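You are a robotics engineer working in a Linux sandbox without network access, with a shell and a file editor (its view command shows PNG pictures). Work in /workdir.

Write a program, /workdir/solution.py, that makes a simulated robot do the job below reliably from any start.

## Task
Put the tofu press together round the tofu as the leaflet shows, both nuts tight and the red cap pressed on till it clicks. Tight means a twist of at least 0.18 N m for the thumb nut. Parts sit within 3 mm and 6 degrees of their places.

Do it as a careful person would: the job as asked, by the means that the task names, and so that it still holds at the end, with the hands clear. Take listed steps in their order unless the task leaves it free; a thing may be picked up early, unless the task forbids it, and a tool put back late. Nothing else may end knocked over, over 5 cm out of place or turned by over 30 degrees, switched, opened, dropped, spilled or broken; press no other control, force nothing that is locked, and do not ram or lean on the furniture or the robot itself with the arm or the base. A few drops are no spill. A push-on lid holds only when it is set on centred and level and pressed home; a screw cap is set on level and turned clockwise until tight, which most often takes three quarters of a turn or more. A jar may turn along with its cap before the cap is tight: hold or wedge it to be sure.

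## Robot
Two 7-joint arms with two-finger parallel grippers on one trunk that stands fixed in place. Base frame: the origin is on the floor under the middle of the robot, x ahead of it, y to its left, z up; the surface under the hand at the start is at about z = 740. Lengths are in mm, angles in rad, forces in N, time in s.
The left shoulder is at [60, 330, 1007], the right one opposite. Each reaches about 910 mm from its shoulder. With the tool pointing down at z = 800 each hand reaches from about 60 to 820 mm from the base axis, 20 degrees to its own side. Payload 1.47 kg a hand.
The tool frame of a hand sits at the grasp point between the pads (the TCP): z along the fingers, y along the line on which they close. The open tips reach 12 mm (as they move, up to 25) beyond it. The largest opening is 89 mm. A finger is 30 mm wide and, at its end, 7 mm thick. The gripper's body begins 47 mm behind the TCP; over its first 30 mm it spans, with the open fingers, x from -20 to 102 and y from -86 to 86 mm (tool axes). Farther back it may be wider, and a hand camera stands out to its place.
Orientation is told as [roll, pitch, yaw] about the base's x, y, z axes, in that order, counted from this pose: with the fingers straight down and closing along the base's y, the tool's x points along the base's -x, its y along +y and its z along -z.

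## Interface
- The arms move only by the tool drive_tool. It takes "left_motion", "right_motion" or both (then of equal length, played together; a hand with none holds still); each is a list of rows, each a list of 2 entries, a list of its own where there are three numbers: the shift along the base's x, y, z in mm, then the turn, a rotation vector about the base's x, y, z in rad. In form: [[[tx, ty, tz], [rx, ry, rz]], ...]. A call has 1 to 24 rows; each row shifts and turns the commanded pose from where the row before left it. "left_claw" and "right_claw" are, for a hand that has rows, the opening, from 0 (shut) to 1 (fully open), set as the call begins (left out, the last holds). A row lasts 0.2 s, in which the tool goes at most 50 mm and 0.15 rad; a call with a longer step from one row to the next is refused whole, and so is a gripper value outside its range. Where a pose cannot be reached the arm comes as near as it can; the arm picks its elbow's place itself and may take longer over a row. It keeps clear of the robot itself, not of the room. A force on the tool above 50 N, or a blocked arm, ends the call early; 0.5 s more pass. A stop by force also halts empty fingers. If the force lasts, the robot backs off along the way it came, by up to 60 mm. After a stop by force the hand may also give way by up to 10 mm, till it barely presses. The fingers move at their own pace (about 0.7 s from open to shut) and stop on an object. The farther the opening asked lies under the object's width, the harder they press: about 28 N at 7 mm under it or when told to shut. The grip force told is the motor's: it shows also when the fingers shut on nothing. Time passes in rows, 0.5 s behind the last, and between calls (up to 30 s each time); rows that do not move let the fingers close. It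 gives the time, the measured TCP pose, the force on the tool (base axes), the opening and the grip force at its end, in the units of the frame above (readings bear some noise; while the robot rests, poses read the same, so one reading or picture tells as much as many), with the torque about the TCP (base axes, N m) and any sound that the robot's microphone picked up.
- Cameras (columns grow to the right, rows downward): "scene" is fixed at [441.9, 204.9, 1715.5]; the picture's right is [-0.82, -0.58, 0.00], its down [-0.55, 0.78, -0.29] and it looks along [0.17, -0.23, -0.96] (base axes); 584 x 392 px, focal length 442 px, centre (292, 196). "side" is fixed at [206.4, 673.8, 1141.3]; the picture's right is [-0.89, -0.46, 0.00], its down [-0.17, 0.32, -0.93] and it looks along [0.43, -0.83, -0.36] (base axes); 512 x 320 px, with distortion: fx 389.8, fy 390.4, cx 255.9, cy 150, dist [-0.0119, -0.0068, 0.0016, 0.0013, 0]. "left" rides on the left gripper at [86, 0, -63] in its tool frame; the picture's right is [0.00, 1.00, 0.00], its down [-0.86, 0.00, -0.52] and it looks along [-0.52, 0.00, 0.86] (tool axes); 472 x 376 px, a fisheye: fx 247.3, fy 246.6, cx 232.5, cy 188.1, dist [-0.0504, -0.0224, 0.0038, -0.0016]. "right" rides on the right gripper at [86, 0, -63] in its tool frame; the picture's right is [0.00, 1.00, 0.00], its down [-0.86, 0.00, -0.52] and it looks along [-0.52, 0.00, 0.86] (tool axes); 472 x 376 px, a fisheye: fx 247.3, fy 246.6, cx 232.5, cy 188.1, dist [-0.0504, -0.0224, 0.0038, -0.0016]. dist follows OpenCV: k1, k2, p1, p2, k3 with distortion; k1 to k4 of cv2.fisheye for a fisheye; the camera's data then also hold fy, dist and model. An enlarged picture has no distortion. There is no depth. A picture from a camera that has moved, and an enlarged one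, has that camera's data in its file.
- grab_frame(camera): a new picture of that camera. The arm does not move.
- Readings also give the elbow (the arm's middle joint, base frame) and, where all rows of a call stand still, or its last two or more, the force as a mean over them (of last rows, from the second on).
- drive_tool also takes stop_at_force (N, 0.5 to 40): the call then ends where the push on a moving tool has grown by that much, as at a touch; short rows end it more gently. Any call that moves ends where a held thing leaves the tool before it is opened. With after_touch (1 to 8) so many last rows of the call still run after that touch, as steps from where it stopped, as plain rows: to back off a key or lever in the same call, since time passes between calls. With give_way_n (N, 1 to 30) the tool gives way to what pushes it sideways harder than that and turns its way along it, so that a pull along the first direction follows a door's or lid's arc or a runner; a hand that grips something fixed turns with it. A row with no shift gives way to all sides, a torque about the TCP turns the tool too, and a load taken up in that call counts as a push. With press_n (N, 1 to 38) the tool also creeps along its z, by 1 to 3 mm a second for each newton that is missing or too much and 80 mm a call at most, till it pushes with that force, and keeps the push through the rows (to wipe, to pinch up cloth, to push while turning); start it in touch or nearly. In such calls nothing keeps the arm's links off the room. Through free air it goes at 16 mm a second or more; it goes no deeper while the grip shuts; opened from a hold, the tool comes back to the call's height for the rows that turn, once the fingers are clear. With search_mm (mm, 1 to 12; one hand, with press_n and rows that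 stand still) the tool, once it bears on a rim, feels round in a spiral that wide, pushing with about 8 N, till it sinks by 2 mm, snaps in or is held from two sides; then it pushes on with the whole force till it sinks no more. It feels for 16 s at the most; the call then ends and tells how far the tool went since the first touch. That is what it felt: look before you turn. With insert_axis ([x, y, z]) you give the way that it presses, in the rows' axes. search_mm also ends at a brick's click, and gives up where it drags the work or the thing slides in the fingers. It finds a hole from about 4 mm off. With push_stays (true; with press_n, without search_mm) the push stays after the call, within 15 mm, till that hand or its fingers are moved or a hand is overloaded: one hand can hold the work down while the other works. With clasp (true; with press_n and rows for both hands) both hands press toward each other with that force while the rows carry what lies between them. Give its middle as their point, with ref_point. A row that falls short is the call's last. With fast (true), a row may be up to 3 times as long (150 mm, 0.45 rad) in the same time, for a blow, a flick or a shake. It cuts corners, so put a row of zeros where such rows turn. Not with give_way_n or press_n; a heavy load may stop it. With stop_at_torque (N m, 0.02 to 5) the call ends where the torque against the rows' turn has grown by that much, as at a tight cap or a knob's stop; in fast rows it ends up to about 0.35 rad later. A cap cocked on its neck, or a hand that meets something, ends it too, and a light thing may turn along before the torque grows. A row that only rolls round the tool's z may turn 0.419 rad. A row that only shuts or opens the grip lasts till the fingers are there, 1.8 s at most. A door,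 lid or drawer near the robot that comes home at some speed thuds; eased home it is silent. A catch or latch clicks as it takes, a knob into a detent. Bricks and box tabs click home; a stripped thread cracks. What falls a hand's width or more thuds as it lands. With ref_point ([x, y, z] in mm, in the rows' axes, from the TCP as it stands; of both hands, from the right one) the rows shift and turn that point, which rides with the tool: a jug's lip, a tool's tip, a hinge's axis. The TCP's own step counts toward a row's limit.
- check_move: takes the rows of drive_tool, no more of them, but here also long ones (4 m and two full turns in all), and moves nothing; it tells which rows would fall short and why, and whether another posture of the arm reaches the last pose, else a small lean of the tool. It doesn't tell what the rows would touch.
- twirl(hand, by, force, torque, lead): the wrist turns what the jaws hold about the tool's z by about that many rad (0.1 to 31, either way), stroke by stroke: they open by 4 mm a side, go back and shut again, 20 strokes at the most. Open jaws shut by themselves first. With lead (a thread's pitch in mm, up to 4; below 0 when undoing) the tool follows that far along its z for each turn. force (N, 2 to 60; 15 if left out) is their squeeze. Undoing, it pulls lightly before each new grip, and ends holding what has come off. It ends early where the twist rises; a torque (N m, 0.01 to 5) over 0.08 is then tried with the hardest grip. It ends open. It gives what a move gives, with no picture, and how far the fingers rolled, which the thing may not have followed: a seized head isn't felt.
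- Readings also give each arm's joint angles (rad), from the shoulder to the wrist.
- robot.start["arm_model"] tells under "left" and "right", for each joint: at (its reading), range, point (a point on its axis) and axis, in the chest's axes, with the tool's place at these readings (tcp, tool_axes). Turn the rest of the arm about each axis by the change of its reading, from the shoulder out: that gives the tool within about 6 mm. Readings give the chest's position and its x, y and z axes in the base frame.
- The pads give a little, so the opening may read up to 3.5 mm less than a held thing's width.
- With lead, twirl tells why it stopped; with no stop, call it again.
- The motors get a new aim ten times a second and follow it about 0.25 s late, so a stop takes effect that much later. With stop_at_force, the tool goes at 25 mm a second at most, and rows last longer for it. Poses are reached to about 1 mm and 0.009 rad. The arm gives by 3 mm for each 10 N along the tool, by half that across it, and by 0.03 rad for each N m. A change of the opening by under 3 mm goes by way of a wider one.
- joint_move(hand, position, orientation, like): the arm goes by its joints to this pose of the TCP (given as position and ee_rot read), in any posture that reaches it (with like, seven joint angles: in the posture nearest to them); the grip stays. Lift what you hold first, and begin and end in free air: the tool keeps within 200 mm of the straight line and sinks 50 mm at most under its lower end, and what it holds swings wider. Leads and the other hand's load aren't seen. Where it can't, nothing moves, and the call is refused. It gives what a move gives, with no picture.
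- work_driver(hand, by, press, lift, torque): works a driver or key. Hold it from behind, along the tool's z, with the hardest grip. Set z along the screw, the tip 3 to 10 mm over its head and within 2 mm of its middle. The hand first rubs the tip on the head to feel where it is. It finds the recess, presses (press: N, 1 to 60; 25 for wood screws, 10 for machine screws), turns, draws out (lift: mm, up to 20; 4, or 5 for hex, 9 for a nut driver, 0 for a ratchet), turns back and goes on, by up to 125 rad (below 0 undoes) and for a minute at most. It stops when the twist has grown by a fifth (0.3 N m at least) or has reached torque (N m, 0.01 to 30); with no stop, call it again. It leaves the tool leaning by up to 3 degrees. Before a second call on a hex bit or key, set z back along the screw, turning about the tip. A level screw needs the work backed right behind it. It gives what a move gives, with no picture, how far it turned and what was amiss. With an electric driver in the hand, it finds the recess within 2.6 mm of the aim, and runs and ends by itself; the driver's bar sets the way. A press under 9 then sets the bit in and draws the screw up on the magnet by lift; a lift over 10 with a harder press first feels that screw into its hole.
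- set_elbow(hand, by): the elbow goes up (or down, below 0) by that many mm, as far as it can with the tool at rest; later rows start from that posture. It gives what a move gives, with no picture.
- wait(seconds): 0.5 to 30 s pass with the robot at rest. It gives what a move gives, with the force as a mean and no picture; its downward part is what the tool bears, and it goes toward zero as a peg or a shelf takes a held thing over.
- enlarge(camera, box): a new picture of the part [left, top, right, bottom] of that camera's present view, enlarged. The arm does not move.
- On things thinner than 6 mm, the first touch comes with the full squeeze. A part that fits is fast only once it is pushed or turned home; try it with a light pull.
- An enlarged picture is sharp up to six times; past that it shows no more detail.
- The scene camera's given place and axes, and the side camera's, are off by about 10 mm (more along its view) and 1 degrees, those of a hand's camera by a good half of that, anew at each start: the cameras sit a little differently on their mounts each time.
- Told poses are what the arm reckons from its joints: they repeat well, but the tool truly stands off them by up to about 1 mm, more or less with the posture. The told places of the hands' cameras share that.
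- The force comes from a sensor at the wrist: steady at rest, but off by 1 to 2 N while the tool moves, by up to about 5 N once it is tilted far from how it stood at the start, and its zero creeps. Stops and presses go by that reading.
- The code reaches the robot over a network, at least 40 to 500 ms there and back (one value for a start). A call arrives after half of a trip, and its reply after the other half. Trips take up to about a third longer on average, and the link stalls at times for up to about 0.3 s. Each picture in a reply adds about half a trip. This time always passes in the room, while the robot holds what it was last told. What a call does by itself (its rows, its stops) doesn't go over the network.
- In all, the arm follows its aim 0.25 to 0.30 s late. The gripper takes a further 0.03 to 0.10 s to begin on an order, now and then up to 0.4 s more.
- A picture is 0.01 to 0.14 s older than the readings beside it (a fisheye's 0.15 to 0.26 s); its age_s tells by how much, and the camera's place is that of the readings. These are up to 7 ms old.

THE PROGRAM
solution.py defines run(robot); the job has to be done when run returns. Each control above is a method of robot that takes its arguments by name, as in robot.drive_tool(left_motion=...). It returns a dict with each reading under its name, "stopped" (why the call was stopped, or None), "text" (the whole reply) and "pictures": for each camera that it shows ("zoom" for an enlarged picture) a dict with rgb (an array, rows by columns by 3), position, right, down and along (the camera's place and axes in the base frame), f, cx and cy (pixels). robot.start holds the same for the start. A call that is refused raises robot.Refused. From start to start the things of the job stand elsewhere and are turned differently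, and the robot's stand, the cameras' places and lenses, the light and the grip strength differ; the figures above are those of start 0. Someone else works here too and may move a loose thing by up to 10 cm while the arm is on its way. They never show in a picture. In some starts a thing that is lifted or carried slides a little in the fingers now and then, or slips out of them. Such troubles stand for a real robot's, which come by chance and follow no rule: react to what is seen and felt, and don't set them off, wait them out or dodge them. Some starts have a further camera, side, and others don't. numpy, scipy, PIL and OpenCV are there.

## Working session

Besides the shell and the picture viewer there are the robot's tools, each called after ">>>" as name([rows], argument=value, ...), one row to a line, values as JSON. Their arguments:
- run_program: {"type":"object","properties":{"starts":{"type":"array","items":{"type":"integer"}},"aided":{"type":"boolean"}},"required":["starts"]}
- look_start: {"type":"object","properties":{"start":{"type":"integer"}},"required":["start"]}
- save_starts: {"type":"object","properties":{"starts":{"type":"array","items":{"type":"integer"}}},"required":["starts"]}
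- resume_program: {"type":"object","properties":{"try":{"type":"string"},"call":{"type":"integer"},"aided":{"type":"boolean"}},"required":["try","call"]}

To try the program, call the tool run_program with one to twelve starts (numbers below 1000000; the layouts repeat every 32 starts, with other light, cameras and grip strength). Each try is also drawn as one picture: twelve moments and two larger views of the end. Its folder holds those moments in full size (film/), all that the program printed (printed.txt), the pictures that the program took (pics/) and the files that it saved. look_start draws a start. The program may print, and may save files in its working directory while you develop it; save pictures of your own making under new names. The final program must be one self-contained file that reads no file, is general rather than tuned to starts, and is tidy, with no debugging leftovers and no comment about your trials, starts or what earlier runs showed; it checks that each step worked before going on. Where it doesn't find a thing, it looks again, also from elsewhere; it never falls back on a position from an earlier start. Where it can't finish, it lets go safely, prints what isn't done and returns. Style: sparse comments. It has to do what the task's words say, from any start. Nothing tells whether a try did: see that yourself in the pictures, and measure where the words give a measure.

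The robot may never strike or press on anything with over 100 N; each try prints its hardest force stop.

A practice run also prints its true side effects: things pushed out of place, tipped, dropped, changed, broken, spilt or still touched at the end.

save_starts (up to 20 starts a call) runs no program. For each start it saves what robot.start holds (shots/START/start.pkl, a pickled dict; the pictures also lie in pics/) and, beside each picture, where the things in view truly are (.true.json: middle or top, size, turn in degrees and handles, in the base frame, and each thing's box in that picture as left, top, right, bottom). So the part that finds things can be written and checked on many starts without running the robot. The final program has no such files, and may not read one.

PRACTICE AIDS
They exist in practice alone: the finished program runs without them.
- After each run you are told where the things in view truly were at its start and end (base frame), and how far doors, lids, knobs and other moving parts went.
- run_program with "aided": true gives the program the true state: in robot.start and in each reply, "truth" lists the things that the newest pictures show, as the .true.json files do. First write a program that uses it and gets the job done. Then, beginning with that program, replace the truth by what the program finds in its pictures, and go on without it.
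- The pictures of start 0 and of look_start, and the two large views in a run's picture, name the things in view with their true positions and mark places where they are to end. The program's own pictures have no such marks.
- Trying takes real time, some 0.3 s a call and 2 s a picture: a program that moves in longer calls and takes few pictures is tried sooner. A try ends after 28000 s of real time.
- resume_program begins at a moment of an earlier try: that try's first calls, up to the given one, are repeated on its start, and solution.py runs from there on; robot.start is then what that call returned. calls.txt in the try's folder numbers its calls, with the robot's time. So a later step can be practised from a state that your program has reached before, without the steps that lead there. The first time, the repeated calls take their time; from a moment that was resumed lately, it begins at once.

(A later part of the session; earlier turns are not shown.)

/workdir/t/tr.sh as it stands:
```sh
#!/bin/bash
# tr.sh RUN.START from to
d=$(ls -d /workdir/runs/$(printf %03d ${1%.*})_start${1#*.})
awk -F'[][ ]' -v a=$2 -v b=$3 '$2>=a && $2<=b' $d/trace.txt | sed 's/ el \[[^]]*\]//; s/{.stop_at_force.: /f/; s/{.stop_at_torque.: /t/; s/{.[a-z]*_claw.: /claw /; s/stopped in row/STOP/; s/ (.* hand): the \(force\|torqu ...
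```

```bash
cd /workdir && python3 t/summ.py 20; t/tr.sh 20.7 340 420
```

```text
0 lean 0.38 j3 0.7 j7 2.91 F 5 leant 0 jm 0 elb 39 tw [0.48, 0.5] {'grid': 2} cap:snap
1 lean 0.46 j3 0.8 j7 2.48 F 9 leant 0 jm 0 elb 91 tw [0.51, 0.48] {} cap:snap
3 lean 0.59 j3 0.9 j7 2.76 F 5 leant 0 jm 0 elb 15 tw [0.55, 0.52] {} cap:snap
4 lean 0.56 j3 0.8 j7 2.95 F 8 leant 0 jm 0 elb 44 tw [0.51, 0.51] {'plate': 5} cap:snap
5 lean 0.53 j3 0.8 j7 3.04 F 3 leant 0 jm 0 elb 50 tw [0.46, 0.51] {'tofu': 2} cap:snap
6 lean 0.39 j3 0.6 j7 2.96 F 10 leant 0 jm 0 elb 39 tw [0.5, 0.47] {'grid': 4, 'tofu': 3, 'bar': 4} cap:snap
7 lean 0.40 j3 1.2 j7 2.86 F 7 leant 0 jm 0 elb 28 tw [0.44, 0.52] {'plate': 2} cap:snap
9 lean 0.48 j3 0.7 j7 2.90 F 4 leant 0 jm 0 elb 35 tw [0.53, 0.47] {} cap:snap
10 lean 0.80 j3 1.3 j7 2.96 F 6 leant 0 jm 0 elb 93 tw [0.52, 0.45] {} cap:snap
14 lean 0.41 j3 0.7 j7 2.78 F 30 leant 0 jm 0 elb 84 tw [0.49, 0.44] {} cap:snap
45 lean 0.46 j3 1.0 j7 2.84 F 14 leant 0 jm 0 elb 84 tw [0.47, 0.48] {'plate': 2} cap:snap
47 lean 0.40 j3 2.9 j7 2.72 F 6 leant 0 jm 1 elb 104 tw [0.49, 0.53] {'grid': 2, 'tofu': 2, 'mould': 2} cap:snap
[340 554s]   . r 17 [-147.4  148.4  130. ]  [613.9, -59.0, 924.1] F [-0.2, -0.4, -1.6] M -0.01 w 31.1 22.5 j7 -1.719 
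[341 555s]   . r set_elbow [0. 0. 0.] {'by': 200} [614.7, -58.0, 926.0] F [-0.2, -0.4, -0.2] M -0.01 w 31.1 21.9 j7 -1.719  right hand out of reach, approached as far as 
[342 556s]   . r set_elbow [0. 0. 0.] {'by': 200} [614.8, -58.0, 926.1] F [-0.3, -0.3, -0.1] M -0.01 w 31.1 21.7 j7 -1.719  right hand out of reach, approached as far as 
[343 557s]   . r set_elbow [0. 0. 0.] {'by': 200} [614.8, -58.0, 926.1] F [-0.3, -0.4, 0.0] M -0.01 w 31.1 22.6 j7 -1.719  right hand out of reach, approached as far as t
[344 558s]   . r set_elbow [0. 0. 0.] {'by': 200} [614.8, -58.0, 926.1] F [-0.4, -0.4, -0.2] M -0.01 w 31.1 22.3 j7 -1.719  right hand out of reach, approached as far as 
[345 559s]   . r set_elbow [0. 0. 0.] {'by': 200} [614.8, -58.0, 926.1] F [-0.4, -0.3, -0.2] M 0.0 w 31.1 21.9 j7 -1.719  right hand out of reach, approached as far as th
[346 560s]   . r set_elbow [0. 0. 0.] {'by': 200} [614.8, -58.0, 926.1] F [-0.2, -0.4, -0.3] M 0.0 w 31.1 21.6 j7 -1.719  right hand out of reach, approached as far as th
[347 562s]   . r 6 [-30.   29.1   2.8]  [584.5, -29.9, 928.5] F [-0.2, 0.0, -0.1] M -0.01 w 31.1 22.2 j7 -2.026 
[348 562s]    moved thumb nut [580. -28. 907.] 177.0 1
[348 562s]    fit nut 0.91 [580.7 -28.4 897.6] 154.1 [-0.1  0.1] d [-0.1  0.1 -0.1] err [ 0.7 -0.3 -0.4] -0.4 tilt 0/1
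[348 562s]    fit base 1.00 [497.3   3.9 740. ] -25.7 [-0.  0.] d [-1.3 -0.3 -0.1] err [-0.8 -0.1  0.5] 0.3 tilt 0/0
[349 564s]   . r 3 [ -0.7   1.2 -12.6]  [584.4, -28.8, 915.8] F [0.1, -0.5, 0.1] M -0.01 w 31.1 22.0 j7 -2.019 
[350 566s]   . r 2 [-0.3  0.  -2. ]  [582.8, -28.0, 913.9] F [0.0, -0.4, 0.1] M 0.0 w 31.1 22.0 j7 -2.016 
[351 567s]   . r 2 [ 0.3 -0.2 -2. ]  [584.4, -29.1, 911.9] F [-0.1, -0.8, -0.3] M -0.01 w 31.1 22.4 j7 -2.028 
[352 568s]   . r 2 [-0.1  0.1 -2. ]  [584.0, -28.3, 909.9] F [-0.3, -0.1, -0.1] M 0.0 w 31.1 21.8 j7 -2.023 
[353 570s]   . r 11 [  0.   0. -16.] f3} [584.7, -28.4, 904.9] F [0.3, -0.4, 0.4] M -0.02 w 31.1 21.7 j7 -2.023 STOP 5
[353 570s] -- screw_down right real 936 cpu 64
[354 573s]   . r 12 [ 0.   0.  -0.9] t0.1} [584.7, -27.9, 903.9] F [2.1, 0.3, -0.4] M 0.02 w 31.1 22.3 j7 2.395 
[355 574s]   . r 1 [0. 0. 0.] claw 42.4} [583.9, -28.1, 904.1] F [-0.2, -0.7, -0.1] M 0.0 w 42.7 0.2 j7 2.396 
[356 577s]   . r 12 [0. 0. 0.]  [583.5, -28.4, 903.9] F [-0.4, -0.6, -0.7] M -0.01 w 42.7 0.1 j7 -2.046 
[357 579s]   . r 1 [0. 0. 0.] claw 28.4} [583.3, -30.7, 903.9] F [-2.4, -4.0, 1.2] M 0.02 w 31.1 8.5 j7 -2.047 
[358 582s]   . r 12 [ 0.   0.  -0.9] t0.1} [583.8, -30.9, 902.8] F [-1.8, -4.3, 0.5] M 0.02 w 31.5 8.2 j7 2.382 
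[359 584s]   . r 1 [0. 0. 0.] claw 42.4} [583.9, -30.8, 902.8] F [-0.1, -0.4, 0.0] M -0.01 w 42.0 0.1 j7 2.379 
[360 587s]   . r 12 [0. 0. 0.]  [583.9, -27.9, 902.8] F [-0.2, -0.3, 0.2] M 0.0 w 42.0 0.0 j7 -2.063 
[361 588s]   . r 1 [0. 0. 0.] claw 28.4} [583.6, -29.8, 902.9] F [-2.6, -3.6, 1.3] M -0.02 w 31.1 8.2 j7 -2.063 
[362 592s]   . r 12 [ 0.   0.  -0.9] t0.1} [583.9, -31.0, 902.1] F [-2.3, -5.3, 3.0] M 0.02 w 31.1 8.7 j7 2.389 
[363 594s]   . r 1 [0. 0. 0.] claw 42.4} [583.9, -31.1, 902.1] F [0.0, -0.2, -0.3] M -0.01 w 42.0 0.0 j7 2.396 
[364 597s]   . r 12 [0. 0. 0.]  [583.5, -28.0, 901.4] F [-0.5, -0.4, -0.1] M -0.01 w 42.0 0.2 j7 -2.056 
[365 598s]   . r 1 [0. 0. 0.] claw 28.4} [583.2, -29.5, 901.4] F [-3.1, -2.4, 1.2] M -0.02 w 31.1 8.4 j7 -2.054 
[366 601s]   . r 12 [ 0.   0.  -0.9] t0.1} [583.8, -31.2, 900.5] F [-0.6, -4.6, -0.3] M 0.02 w 31.1 7.7 j7 2.388 
[367 603s]   . r 1 [0. 0. 0.] claw 42.4} [583.9, -31.2, 900.6] F [0.0, -0.4, -0.3] M -0.01 w 42.0 0.1 j7 2.391 
[368 606s]   . r 12 [0. 0. 0.]  [583.7, -28.8, 900.1] F [-0.6, 0.2, 0.4] M -0.01 w 42.0 0.1 j7 -2.058 
[369 607s]   . r 1 [0. 0. 0.] claw 28.4} [583.5, -29.5, 900.2] F [-1.0, -2.5, 0.8] M 0.0 w 31.1 8.7 j7 -2.054 
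[370 610s]   . r 12 [ 0.   0.  -0.9] t0.1} [584.3, -30.4, 899.1] F [-0.6, -3.6, 0.0] M 0.02 w 31.1 8.3 j7 2.382 
[371 611s]   . r 1 [0. 0. 0.] claw 42.4} [583.8, -28.5, 899.2] F [-0.2, -0.3, 0.1] M -0.01 w 42.0 0.0 j7 2.379 
[372 615s]   . r 12 [0. 0. 0.]  [583.1, -27.7, 898.3] F [-0.3, -0.3, 0.5] M 0.0 w 42.0 0.1 j7 -2.063 
[373 616s]   . r 1 [0. 0. 0.] claw 28.4} [583.3, -28.9, 898.6] F [-1.2, -2.7, 0.7] M 0.0 w 31.1 8.0 j7 -2.059 
[374 619s]   . r 12 [ 0.   0.  -0.9] t0.1} [584.0, -31.5, 897.8] F [-1.1, -3.8, -0.1] M 0.04 w 31.1 8.0 j7 2.381 
[375 620s]   . r 1 [0. 0. 0.] claw 42.4} [583.8, -28.1, 897.6] F [-0.3, -0.6, 0.0] M -0.01 w 42.0 0.0 j7 2.379 
[376 623s]   . r 12 [0. 0. 0.]  [583.7, -28.0, 897.6] F [0.3, -0.2, 0.2] M 0.0 w 42.0 0.0 j7 -2.061 
[377 625s]   . r 1 [0. 0. 0.] claw 28.4} [583.8, -29.3, 897.5] F [-1.0, -2.1, 0.6] M -0.02 w 31.1 7.9 j7 -2.061 
[378 628s]   . r 12 [ 0.   0.  -0.9] t0.1} [584.3, -30.9, 896.6] F [-0.6, -4.8, 0.1] M 0.03 w 31.1 8.8 j7 2.382 
[379 630s]   . r 1 [0. 0. 0.] claw 42.4} [584.3, -30.9, 896.6] F [0.1, -0.3, 0.1] M 0.0 w 42.0 0.0 j7 2.384 
[380 633s]   . r 12 [0. 0. 0.]  [583.9, -28.4, 896.9] F [-0.1, -0.4, 0.2] M 0.0 w 42.0 0.1 j7 -2.061 
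[381 634s]   . r 1 [0. 0. 0.] claw 28.4} [583.3, -29.3, 896.4] F [-1.7, -2.3, 0.5] M 0.0 w 31.5 8.7 j7 -2.059 
[382 637s]   . r 12 [ 0.   0.  -0.9] t0.1} [584.3, -31.1, 895.6] F [-0.9, -4.5, 0.5] M 0.05 w 31.1 8.5 j7 2.374 
[383 639s]   . r 1 [0. 0. 0.] claw 42.4} [584.3, -31.1, 895.6] F [-0.1, -0.3, 0.4] M -0.01 w 42.0 0.0 j7 2.375 
[384 642s]   . r 12 [0. 0. 0.]  [584.3, -28.3, 895.9] F [0.1, -0.3, 0.0] M 0.0 w 42.0 0.1 j7 -2.061 
[385 643s]   . r 1 [0. 0. 0.] claw 28.4} [583.6, -29.6, 895.4] F [-1.3, -3.3, 1.1] M -0.01 w 31.1 7.9 j7 -2.059 
[386 644s]   . r 12 [ 0.   0.  -0.9] t0.1} [583.4, -29.0, 894.7] F [-0.9, -0.7, 0.2] M -0.14 w 31.8 9.6 j7 -1.869 STOP 2
[386 644s] -- tighten right real 1093 cpu 64
[387 646s]   . r 1 [0. 0. 0.] claw 0.0} [583.4, -29.0, 894.8] F [-0.3, -0.5, 0.2] M -0.07 w 31.8 26.4 j7 -1.869 
[388 647s]   . r 1 [0. 0. 0.]  [583.2, -28.8, 894.8] F [0.6, 0.5, 0.4] M 0.12 w 31.5 26.0 j7 -1.824 
[389 648s]   . r 1 [0. 0. 0.]  [583.3, -28.7, 894.8] F [0.0, 0.1, 0.0] M 0.23 w 31.5 25.8 j7 -1.77 
[390 649s]   . r 1 [0. 0. 0.]  [583.4, -28.6, 894.8] F [0.7, 0.5, 0.2] M 0.21 w 31.5 25.3 j7 -1.716 
[391 650s]   . r 1 [0. 0. 0.]  [583.4, -28.7, 894.8] F [-0.1, 1.3, -0.1] M 0.34 w 31.1 25.3 j7 -1.662 
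[392 651s]   . r 1 [0. 0. 0.]  [583.5, -29.3, 894.7] F [-3.1, -0.6, 0.5] M 0.38 w 31.1 25.4 j7 -1.609 
[393 652s]   . r 1 [0. 0. 0.]  [583.5, -29.4, 894.7] F [-1.0, -0.9, 0.0] M 0.45 w 31.1 25.8 j7 -1.553 
[394 653s]   . r 1 [0. 0. 0.]  [583.3, -29.8, 895.1] F [-3.1, -2.6, 0.1] M 0.54 w 31.5 25.4 j7 -1.503 
[395 654s]   . r 1 [0. 0. 0.]  [583.4, -29.8, 895.0] F [-2.0, -0.9, 0.2] M 0.56 w 31.5 25.7 j7 -1.445 
[396 656s]   . r 1 [0. 0. 0.] claw 43.4} [583.4, -29.0, 894.5] F [-0.3, -0.1, 0.2] M 0.0 w 43.8 0.0 j7 -1.429 
[397 658s]   . r 5 [ 0.  0. 65.]  [583.7, -28.9, 960.4] F [-0.4, -0.2, -0.1] M 0.0 w 43.8 0.1 j7 -1.45 
[397 658s] -- verify right nut real 1131 cpu 64
[398 658s]    moved press base [501.  -3. 807.] -24.0 0
[398 658s]    moved drain grid [504.   5. 772.] 156.0 0
[398 658s]    moved firm tofu block [504.   5. 798.] 156.0 0
[398 658s]    moved tofu mould [505.   5. 799.] -24.0 0
[398 658s]    moved press plate [505.   5. 833.] -24.0 0
[398 658s]    moved cross bar [504.   4. 859.] -24.0 0
[398 658s]    moved thumb nut [424.  40. 876.] 147.0 0
[398 658s]    moved thumb nut [584. -32. 876.] 145.0 0
[398 658s]    moved spout cap [527. -67. 780.] 168.0 0
[398 658s]    fit base 0.95 [499.4  -2.8 739.9] -24.0 [-0. -0.] d [ 2.1 -6.7 -0. ] err [-1.7  0.2  0.4] 0.0 tilt 0/0
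[398 658s]    fit nut 0.99 [583.4 -31.4 866.9] -11.7 [-0. -0.] d [ 0.5 -0.2 -0.1] err [-0.6  0.6 -0.1] 0.8 tilt 0/0
[398 658s] -- clear_hands real 1132 cpu 64
[399 660s]   . r set_elbow [0. 0. 0.] {'by': 200} [583.7, -29.0, 960.1] F [-0.2, -0.1, 0.0] M 0.0 w 43.8 0.1 j7 -1.45  right hand out of reach, approached as far as the a
[400 661s]   . r set_elbow [0. 0. 0.] {'by': 200} [583.7, -29.0, 960.1] F [-0.2, -0.4, 0.0] M 0.0 w 43.8 0.1 j7 -1.45  right hand out of reach, approached as far as the a
[401 662s]   . r set_elbow [0. 0. 0.] {'by': 200} [583.7, -29.1, 960.1] F [0.1, -0.2, 0.2] M -0.01 w 43.8 0.0 j7 -1.45  right hand out of reach, approached as far as the 
[402 663s]   . r set_elbow [0. 0. 0.] {'by': 200} [583.7, -29.0, 960.1] F [-0.1, -0.2, 0.0] M -0.01 w 43.8 0.2 j7 -1.45  right hand out of reach, approached as far as the
[403 664s]   . r set_elbow [0. 0. 0.] {'by': 200} [583.7, -29.0, 960.1] F [-0.3, -0.2, 0.1] M -0.01 w 43.8 0.1 j7 -1.45  right hand out of reach, approached as far as the
[404 665s]   . r set_elbow [0. 0. 0.] {'by': 200} [583.7, -29.1, 960.1] F [-0.2, 0.0, 0.1] M 0.0 w 43.8 0.0 j7 -1.45  right hand out of reach, approached as far as the ar
[405 668s]   . r 9 [-162.1 -211.9    0.3]  [421.2, -240.7, 960.4] F [-0.5, -0.4, 0.0] M -0.01 w 43.8 0.1 j7 -1.417 
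[406 670s]   . r 4 [ -80.7 -106.3    0. ]  [340.6, -347.2, 961.0] F [-0.5, -0.1, 0.6] M -0.01 w 43.8 0.1 j7 -1.443 
[407 672s]   . r 6 [-40.6 -52.8  45.9]  [300.5, -399.6, 1006.8] F [-0.3, -0.3, 0.5] M 0.0 w 43.8 0.1 j7 -1.459 
```

```bash
cd /workdir && t/tr.sh 20.7 318 341; echo; for d in runs/020_*; do echo $d; grep -B8 "screw_down" $d/trace.txt | grep "fit nut\|\. [lr] [0-9]* .*" | grep -B1 "fit nut" | cut -c1-140; done 2>/dev/null | head -100
```

```text
[318 520s]   . l 1 [0. 0. 0.] claw 43.4} [423.7, 49.6, 894.8] F [0.2, -0.7, 0.1] M -0.01 w 43.8 0.1 j7 1.216 
[319 522s]   . l 5 [ 0.  0. 65.]  [423.7, 49.7, 960.6] F [0.1, -0.8, -0.1] M -0.01 w 43.8 0.0 j7 1.196 
[319 522s] -- verify left nut real 863 cpu 61
[320 522s]    moved thumb nut [423.  49. 876.] 146.0 0
[320 522s]    fit base 0.91 [498.6   4.1 740. ] -26.1 [-0.  0.] d [-0.3  0.5  0.2] err [0.5 0.1 0.5] -0.1 tilt 0/0
[320 522s]    fit nut 0.96 [422.8  50.  867. ] -12.5 [-0. -0.] d [-0.2 -0.1  0.1] err [-0.2  1.   0. ] -1.0 tilt 0/0
[321 522s] == mount nut real 867 cpu 61
[321 522s] -- take nut real 868 cpu 62
[322 526s]   . l 6 [-56.2 159.2   0. ]  [366.9, 209.2, 959.7] F [-0.2, -0.5, -0.6] M 0.0 w 43.8 0.0 j7 1.293 
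[323 528s]   . l 3 [-33.2  95.3   0.9]  [334.5, 304.3, 961.1] F [0.0, -0.5, -0.1] M 0.0 w 43.8 0.0 j7 1.312 
[324 529s]   . l 3 [-23.3  63.9  45.8]  [311.1, 367.7, 1006.7] F [-0.4, -0.5, -0.1] M 0.0 w 43.8 0.0 j7 1.314 
[325 531s]   . l 4 [-11.1  32.3   0.2]  [300.5, 399.4, 1006.9] F [0.2, -0.6, -0.1] M 0.0 w 43.8 0.1 j7 1.318 
[326 531s] chose right tilt 0 cost 0.06 open 49 
[327 534s]   . r 8 [183.3  77.2 -83.1]  [483.5, -322.3, 924.5] F [-0.3, -0.5, -0.3] M -0.01 w 36.4 0.1 j7 0.759 
[328 537s]   . r 14 [275.6 116.2 -79.9]  [758.7, -205.6, 844.9] F [0.0, 0.0, -0.2] M -0.01 w 36.4 0.0 j7 -0.175 
[329 538s]   . r 1 [0. 0. 0.] claw 49.4} [758.7, -205.7, 844.9] F [0.1, -0.2, -0.2] M 0.0 w 49.3 0.1 j7 -0.175 
[330 538s]    fit nut 0.94 [ 765.5 -205.4  740. ] 20.1 [-0.  0.] d [-0.7 -1.4  0. ] err [-0.5 -0.4  0. ] 0.6 tilt 0/0
[331 538s] chose right tilt 0 cost 0.06 open 49 
[332 541s]   . r 4 [  2.6  -1.2 -53.3]  [761.3, -207.2, 791.8] F [-0.5, -0.2, 0.1] M -0.01 w 49.3 0.0 j7 -0.188 
[333 542s]   . r 2 [ 0.   0.1 -2.1]  [761.1, -207.0, 789.9] F [-0.3, -0.1, 0.0] M -0.01 w 49.3 0.1 j7 -0.188 
[334 542s]    fit nut 0.90 [ 765.5 -205.6  740.1] 19.7 [0. 0.] d [-0.1 -0.2  0.1] err [-0.5 -0.6  0.1] 0.2 tilt 0/0
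[335 545s]   . r 7 [  0.1  -0.1 -19.2] f4} [761.8, -207.0, 770.5] F [-0.1, -0.4, -0.2] M -0.01 w 49.3 0.0 j7 -0.188 
[336 546s]   . r 1 [0. 0. 0.] claw 24.4} [761.8, -207.0, 770.6] F [0.0, -0.3, -0.1] M -0.01 w 31.1 22.1 j7 -0.188 
[337 548s]   . r 6 [ 0.  0. 25.] f8} [761.7, -207.0, 796.2] F [0.1, -0.3, -0.2] M 0.0 w 31.1 22.0 j7 -0.188 
[338 548s]    moved thumb nut [ 766. -205.  775.] 43.0 1
[338 548s]    fit nut 1.00 [ 765.3 -205.4  765.4] 19.8 [ 0. -0.] d [-0.   0.1 -0.3] err [-0.7 -0.4 -0.6] -0.7 tilt 0/1
[339 548s] -- insert right real 900 cpu 64
[340 554s]   . r 17 [-147.4  148.4  130. ]  [613.9, -59.0, 924.1] F [-0.2, -0.4, -1.6] M -0.01 w 31.1 22.5 j7 -1.719 
[341 555s]   . r set_elbow [0. 0. 0.] {'by': 200} [614.7, -58.0, 926.0] F [-0.2, -0.4, -0.2] M -0.01 w 31.1 21.9 j7 -1.719  right hand out of reach, approached as far as 

runs/020_start0
[286 476s]    fit nut 0.85 [653.3  57.6 896.6] 179.4 [-0.2 -0.4] d [ 0.5  0.7 -0.4] err [ 0.3  0.5 -0.4] -0.1 tilt 0/1
[286 476s]    fit nut 0.85 [653.8  57.6 896.6] 179.3 [-1.  -0.4] d [ 1.   0.8 -0.3] err [ 0.6  0.6 -0.4] -0.2 tilt 1/1
--
[291 484s]   . l 11 [  0.    0.  -16.1] {'stop_at_force': 3} [653.0, 58.4, 904.4] F [1.1, -0.1, 0.6] M 0.01 w 31.2 27.2 j7 1.871 el [ 0.65  
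[375 636s]    fit nut 0.11 [ 654.  -118.   898.9] 134.9 [-0.   0.1] d [-0.  0. -0.] err [ 1.  -1.   0.9] -0.6 tilt 0/1
[375 636s]    fit nut 1.00 [ 652.8 -116.9  898.6] 135.0 [0.2 0. ] d [-1.2  1.2 -0.4] err [-0.1  0.1  0.6] -0.5 tilt 0/1
runs/020_start1
[549 950s]    fit nut 0.91 [636.4   6.3 897.7] 3.1 [-0.1 -0.1] d [-0.1 -0.1  0. ] err [-0.6 -0.8 -0.3] -0.4 tilt 0/1
--
[554 958s]   . l 11 [  0.    0.  -15.9] {'stop_at_force': 3} [636.5, 7.3, 904.7] F [-2.8, 1.0, -0.3] M 0.0 w 31.6 27.7 j7 2.08 el [ 0.58  0.
[615 1073s]    fit nut 0.94 [625.9 181.  897.7] 47.3 [-0.2  0.2] d [-0.1 -0.1  0. ] err [-0.1 -1.  -0.3] -1.2 tilt 0/0
runs/020_start10
[394 587s]    fit nut 1.00 [684.4  38.4 893.7] -108.6 [0.1 0.1] d [ 0.7 -1.2 -4.4] err [ 0.4  0.4 -0.3] -0.1 tilt 0/1
--
[399 594s]   . l 11 [  0.    0.  -16.2] {'stop_at_force': 3} [683.0, 40.9, 907.5] F [0.8, 0.2, 0.3] M -0.01 w 31.3 18.0 j7 2.337 el [ 0.64  
[466 708s]    fit nut 0.76 [526.8 -38.4 899.1] 116.8 [-0.2 -0.1] d [ 0.1 -0.1  0.1] err [-0.2  0.6  0.1] -0.7 tilt 0/1
[466 708s]    fit nut 0.99 [527.6 -38.4 899.3] 116.9 [ 0.  -0.3] d [ 0.9 -0.1  0.3] err [0.6 0.6 0.3] -0.6 tilt 0/1
runs/020_start14
[421 654s]    fit nut 0.85 [ 592.8 -209.4  898.5] 102.1 [-0.  0.] d [-0.   0.2 -0.1] err [-0.2 -0.4  0.5] 0.6 tilt 0/1
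[421 654s]    fit nut 1.00 [ 592.5 -208.8  898.6] 102.1 [ 0.  -0.1] d [-0.3  0.8  0.1] err [-0.5  0.2  0.6] 0.6 tilt 0/1
--
[426 661s]   . r 11 [  0.    0.  -16.1] {'stop_at_force': 3} [593.2, -209.2, 904.0] F [-0.4, 0.2, 0.3] M -0.03 w 31.2 17.8 j7 -2.138 el [-0.
[585 926s]    fit nut 0.84 [687.5 -61.5 898. ] -167.5 [0.2 0. ] d [-0.1  0.1 -0. ] err [ 0.6 -0.5 -0. ] -0.0 tilt 0/1
[585 926s]    fit nut 1.00 [686.4 -60.7 899. ] -167.5 [ 0.2 -0. ] d [-1.2  0.8  1. ] err [-0.5  0.3  1. ] -0.0 tilt 0/1
runs/020_start3
[276 430s]    fit nut 0.42 [465.1 -76.5 898.1] 179.7 [ 0.3 -0.1] d [-0.1  0.  -0.1] err [ 1.2 -0.5  0.1] -1.8 tilt 0/1
[276 430s]    fit nut 1.00 [463.4 -76.7 898.5] 179.8 [ 0.5 -0.1] d [-1.8 -0.2  0.4] err [-0.5 -0.7  0.5] -1.7 tilt 0/1
--
[281 437s]   . r 11 [  0.    0.  -16.2] {'stop_at_force': 3} [467.4, -77.2, 903.9] F [0.2, 0.2, 0.0] M 0.01 w 31.6 22.1 j7 -2.632 el [ 0.74 
[343 541s]    fit nut 0.88 [589.5  46.8 897.1] 0.0 [ 0.1 -0.3] d [-0.3 -0.7 -0.5] err [-0.5 -0.3 -0.9] -0.5 tilt 0/1
[343 541s]    fit nut 0.89 [589.4  46.6 897. ] 0.4 [-0.4  0. ] d [-0.3 -1.  -0.6] err [-0.6 -0.4 -1. ] -0.1 tilt 0/1
runs/020_start4
[304 517s]    fit nut 0.85 [557.9 -28.4 897.6] 104.6 [-0. -0.] d [ 0.2  0.1 -0. ] err [-0.1  0.6  0.6] 0.1 tilt 0/0
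[304 517s]    fit nut 0.94 [558.2 -28.4 897.5] 104.4 [-0.3  0.4] d [ 0.5  0.1 -0.1] err [0.2 0.6 0.5] -0.1 tilt 1/0
--
[309 525s]   . l 11 [  0.    0.  -16.1] {'stop_at_force': 3} [559.0, -32.3, 905.1] F [0.3, 0.0, -0.1] M -0.03 w 31.2 26.8 j7 2.423 el [ 0.7 
[391 678s]    fit nut 0.53 [ 710.7 -115.5  898.2] 150.8 [ 0.  -0.2] d [-0.1  0.1 -0.1] err [ 0.7  0.4 -0.8] -0.7 tilt 0/1
[391 678s]    fit nut 0.98 [ 709.9 -115.7  897.8] 150.9 [ 0.8 -0.5] d [-0.8 -0.1 -0.5] err [ 0.1  0.3 -1.2] -0.6 tilt 1/1
runs/020_start45
[302 456s]    fit nut 0.99 [ 723.6 -214.8  898. ] 57.2 [ 0.1 -0.1] d [ 0.1 -0.1  0. ] err [ 0.6  0.1 -0. ] -1.3 tilt 0/3
--
[307 463s]   . r 11 [  0.    0.  -15.5] {'stop_at_force': 3} [722.3, -214.6, 910.2] F [0.0, -0.2, 0.2] M 0.01 w 31.2 19.0 j7 -2.323 el [ 0.0
[476 747s]    fit nut 0.99 [685.8 -43.9 897.3] 57.0 [-0.2  0.2] d [-0.1  0.2 -0.1] err [ 0.8 -0.8  0.3] 0.5 tilt 0/1
runs/020_start47
[602 909s]    fit nut 0.88 [ 580.7 -127.5  897.6] -165.6 [ 0.1 -0.3] d [-0.1  0.2 -0.1] err [ 0.7  0.4 -0.4] 0.9 tilt 0/0
[602 909s]    fit nut 1.00 [ 580.3 -126.9  897.7] -165.6 [ 0.1 -0.5] d [-0.5  0.8  0.1] err [ 0.3  1.  -0.3] 0.9 tilt 0/0
--
[607 916s]   . r 12 [  0.    0.  -16.7] {'stop_at_force': 3} [578.7, -129.7, 903.8] F [-0.6, 0.5, 0.6] M 0.02 w 31.1 23.0 j7 -2.087 el [-0.0
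[673 1027s]    fit nut 1.00 [428.1 -41.1 898.6] -30.5 [ 0.1 -0.1] d [ 0.2  0.2 -0.1] err [ 1.1 -1.1 -0.4] 1.0 tilt 0/1
runs/020_start5
[266 418s]    fit nut 0.99 [662.1  60.2 897.4] 149.2 [0.1 0.3] d [-0.1  0.  -0. ] err [-0.9 -0.7  0.4] -0.3 tilt 0/1
--
[271 425s]   . l 11 [  0.    0.  -16.5] {'stop_at_force': 3} [661.0, 60.4, 904.5] F [-0.2, -0.4, 0.4] M 0.0 w 31.6 25.1 j7 2.213 el [ 0.5   
[337 537s]    fit nut 1.00 [ 704.7 -109.1  898.2] 59.5 [0.1 0.1] d [-0.1 -0.  -0.1] err [-0.2 -1.1  0.2] 1.0 tilt 0/0
runs/020_start6
[353 640s]    fit nut 0.97 [ 472.2 -111.5  898. ] -37.6 [-0.1  0. ] d [ 0.   0.2 -0.1] err [0.2 0.5 0. ] -2.1 tilt 0/0
--
[358 648s]   . r 11 [  0.    0.  -16.2] {'stop_at_force': 3} [471.3, -110.6, 904.4] F [-0.2, 0.2, 0.6] M 0.02 w 31.7 21.9 j7 -1.983 el [ 0.3
[440 803s]    fit nut 0.44 [ 609.7 -219.1  897.6] 141.9 [-0.2  0.1] d [ 0.1 -0.1  0. ] err [-1.3  0.9 -0.4] -0.6 tilt 0/0
[440 803s]    fit nut 1.00 [ 610.5 -219.   898.2] 141.9 [-0.6  0.2] d [0.9 0.  0.6] err [-0.5  1.1  0.2] -0.6 tilt 1/0
runs/020_start7
[271 432s]    fit nut 1.00 [423.9  49.8 897.3] 18.7 [-0.2 -0.2] d [ 0.1  0.1 -0.1] err [-0.1 -0.2  0.3] -0.8 tilt 0/1
--
[276 439s]   . l 11 [  0.    0.  -15.9] {'stop_at_force': 3} [423.2, 49.5, 904.5] F [0.2, -0.2, 0.1] M 0.0 w 31.1 22.2 j7 1.766 el [ 1.01  0
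[348 562s]    fit nut 0.91 [580.7 -28.4 897.6] 154.1 [-0.1  0.1] d [-0.1  0.1 -0.1] err [ 0.7 -0.3 -0.4] -0.4 tilt 0/1
runs/020_start9
[281 475s]    fit nut 1.00 [679.2  94.4 897.1] 69.4 [ 0.2 -0.2] d [-0.  -0.2  0.1] err [0.3 1.4 0.1] -0.1 tilt 0/2
--
[286 482s]   . l 11 [  0.    0.  -15.8] {'stop_at_force': 3} [680.4, 93.8, 905.4] F [-0.4, -0.1, 0.0] M 0.01 w 31.4 27.3 j7 2.285 el [ 0.48 
[351 601s]    fit nut 1.00 [519.7  21.1 897.5] 69.9 [ 0.  -0.3] d [-0.2 -0.1 -0.1] err [-0.3 -1.  -0.5] 0.4 tilt 0/0
```

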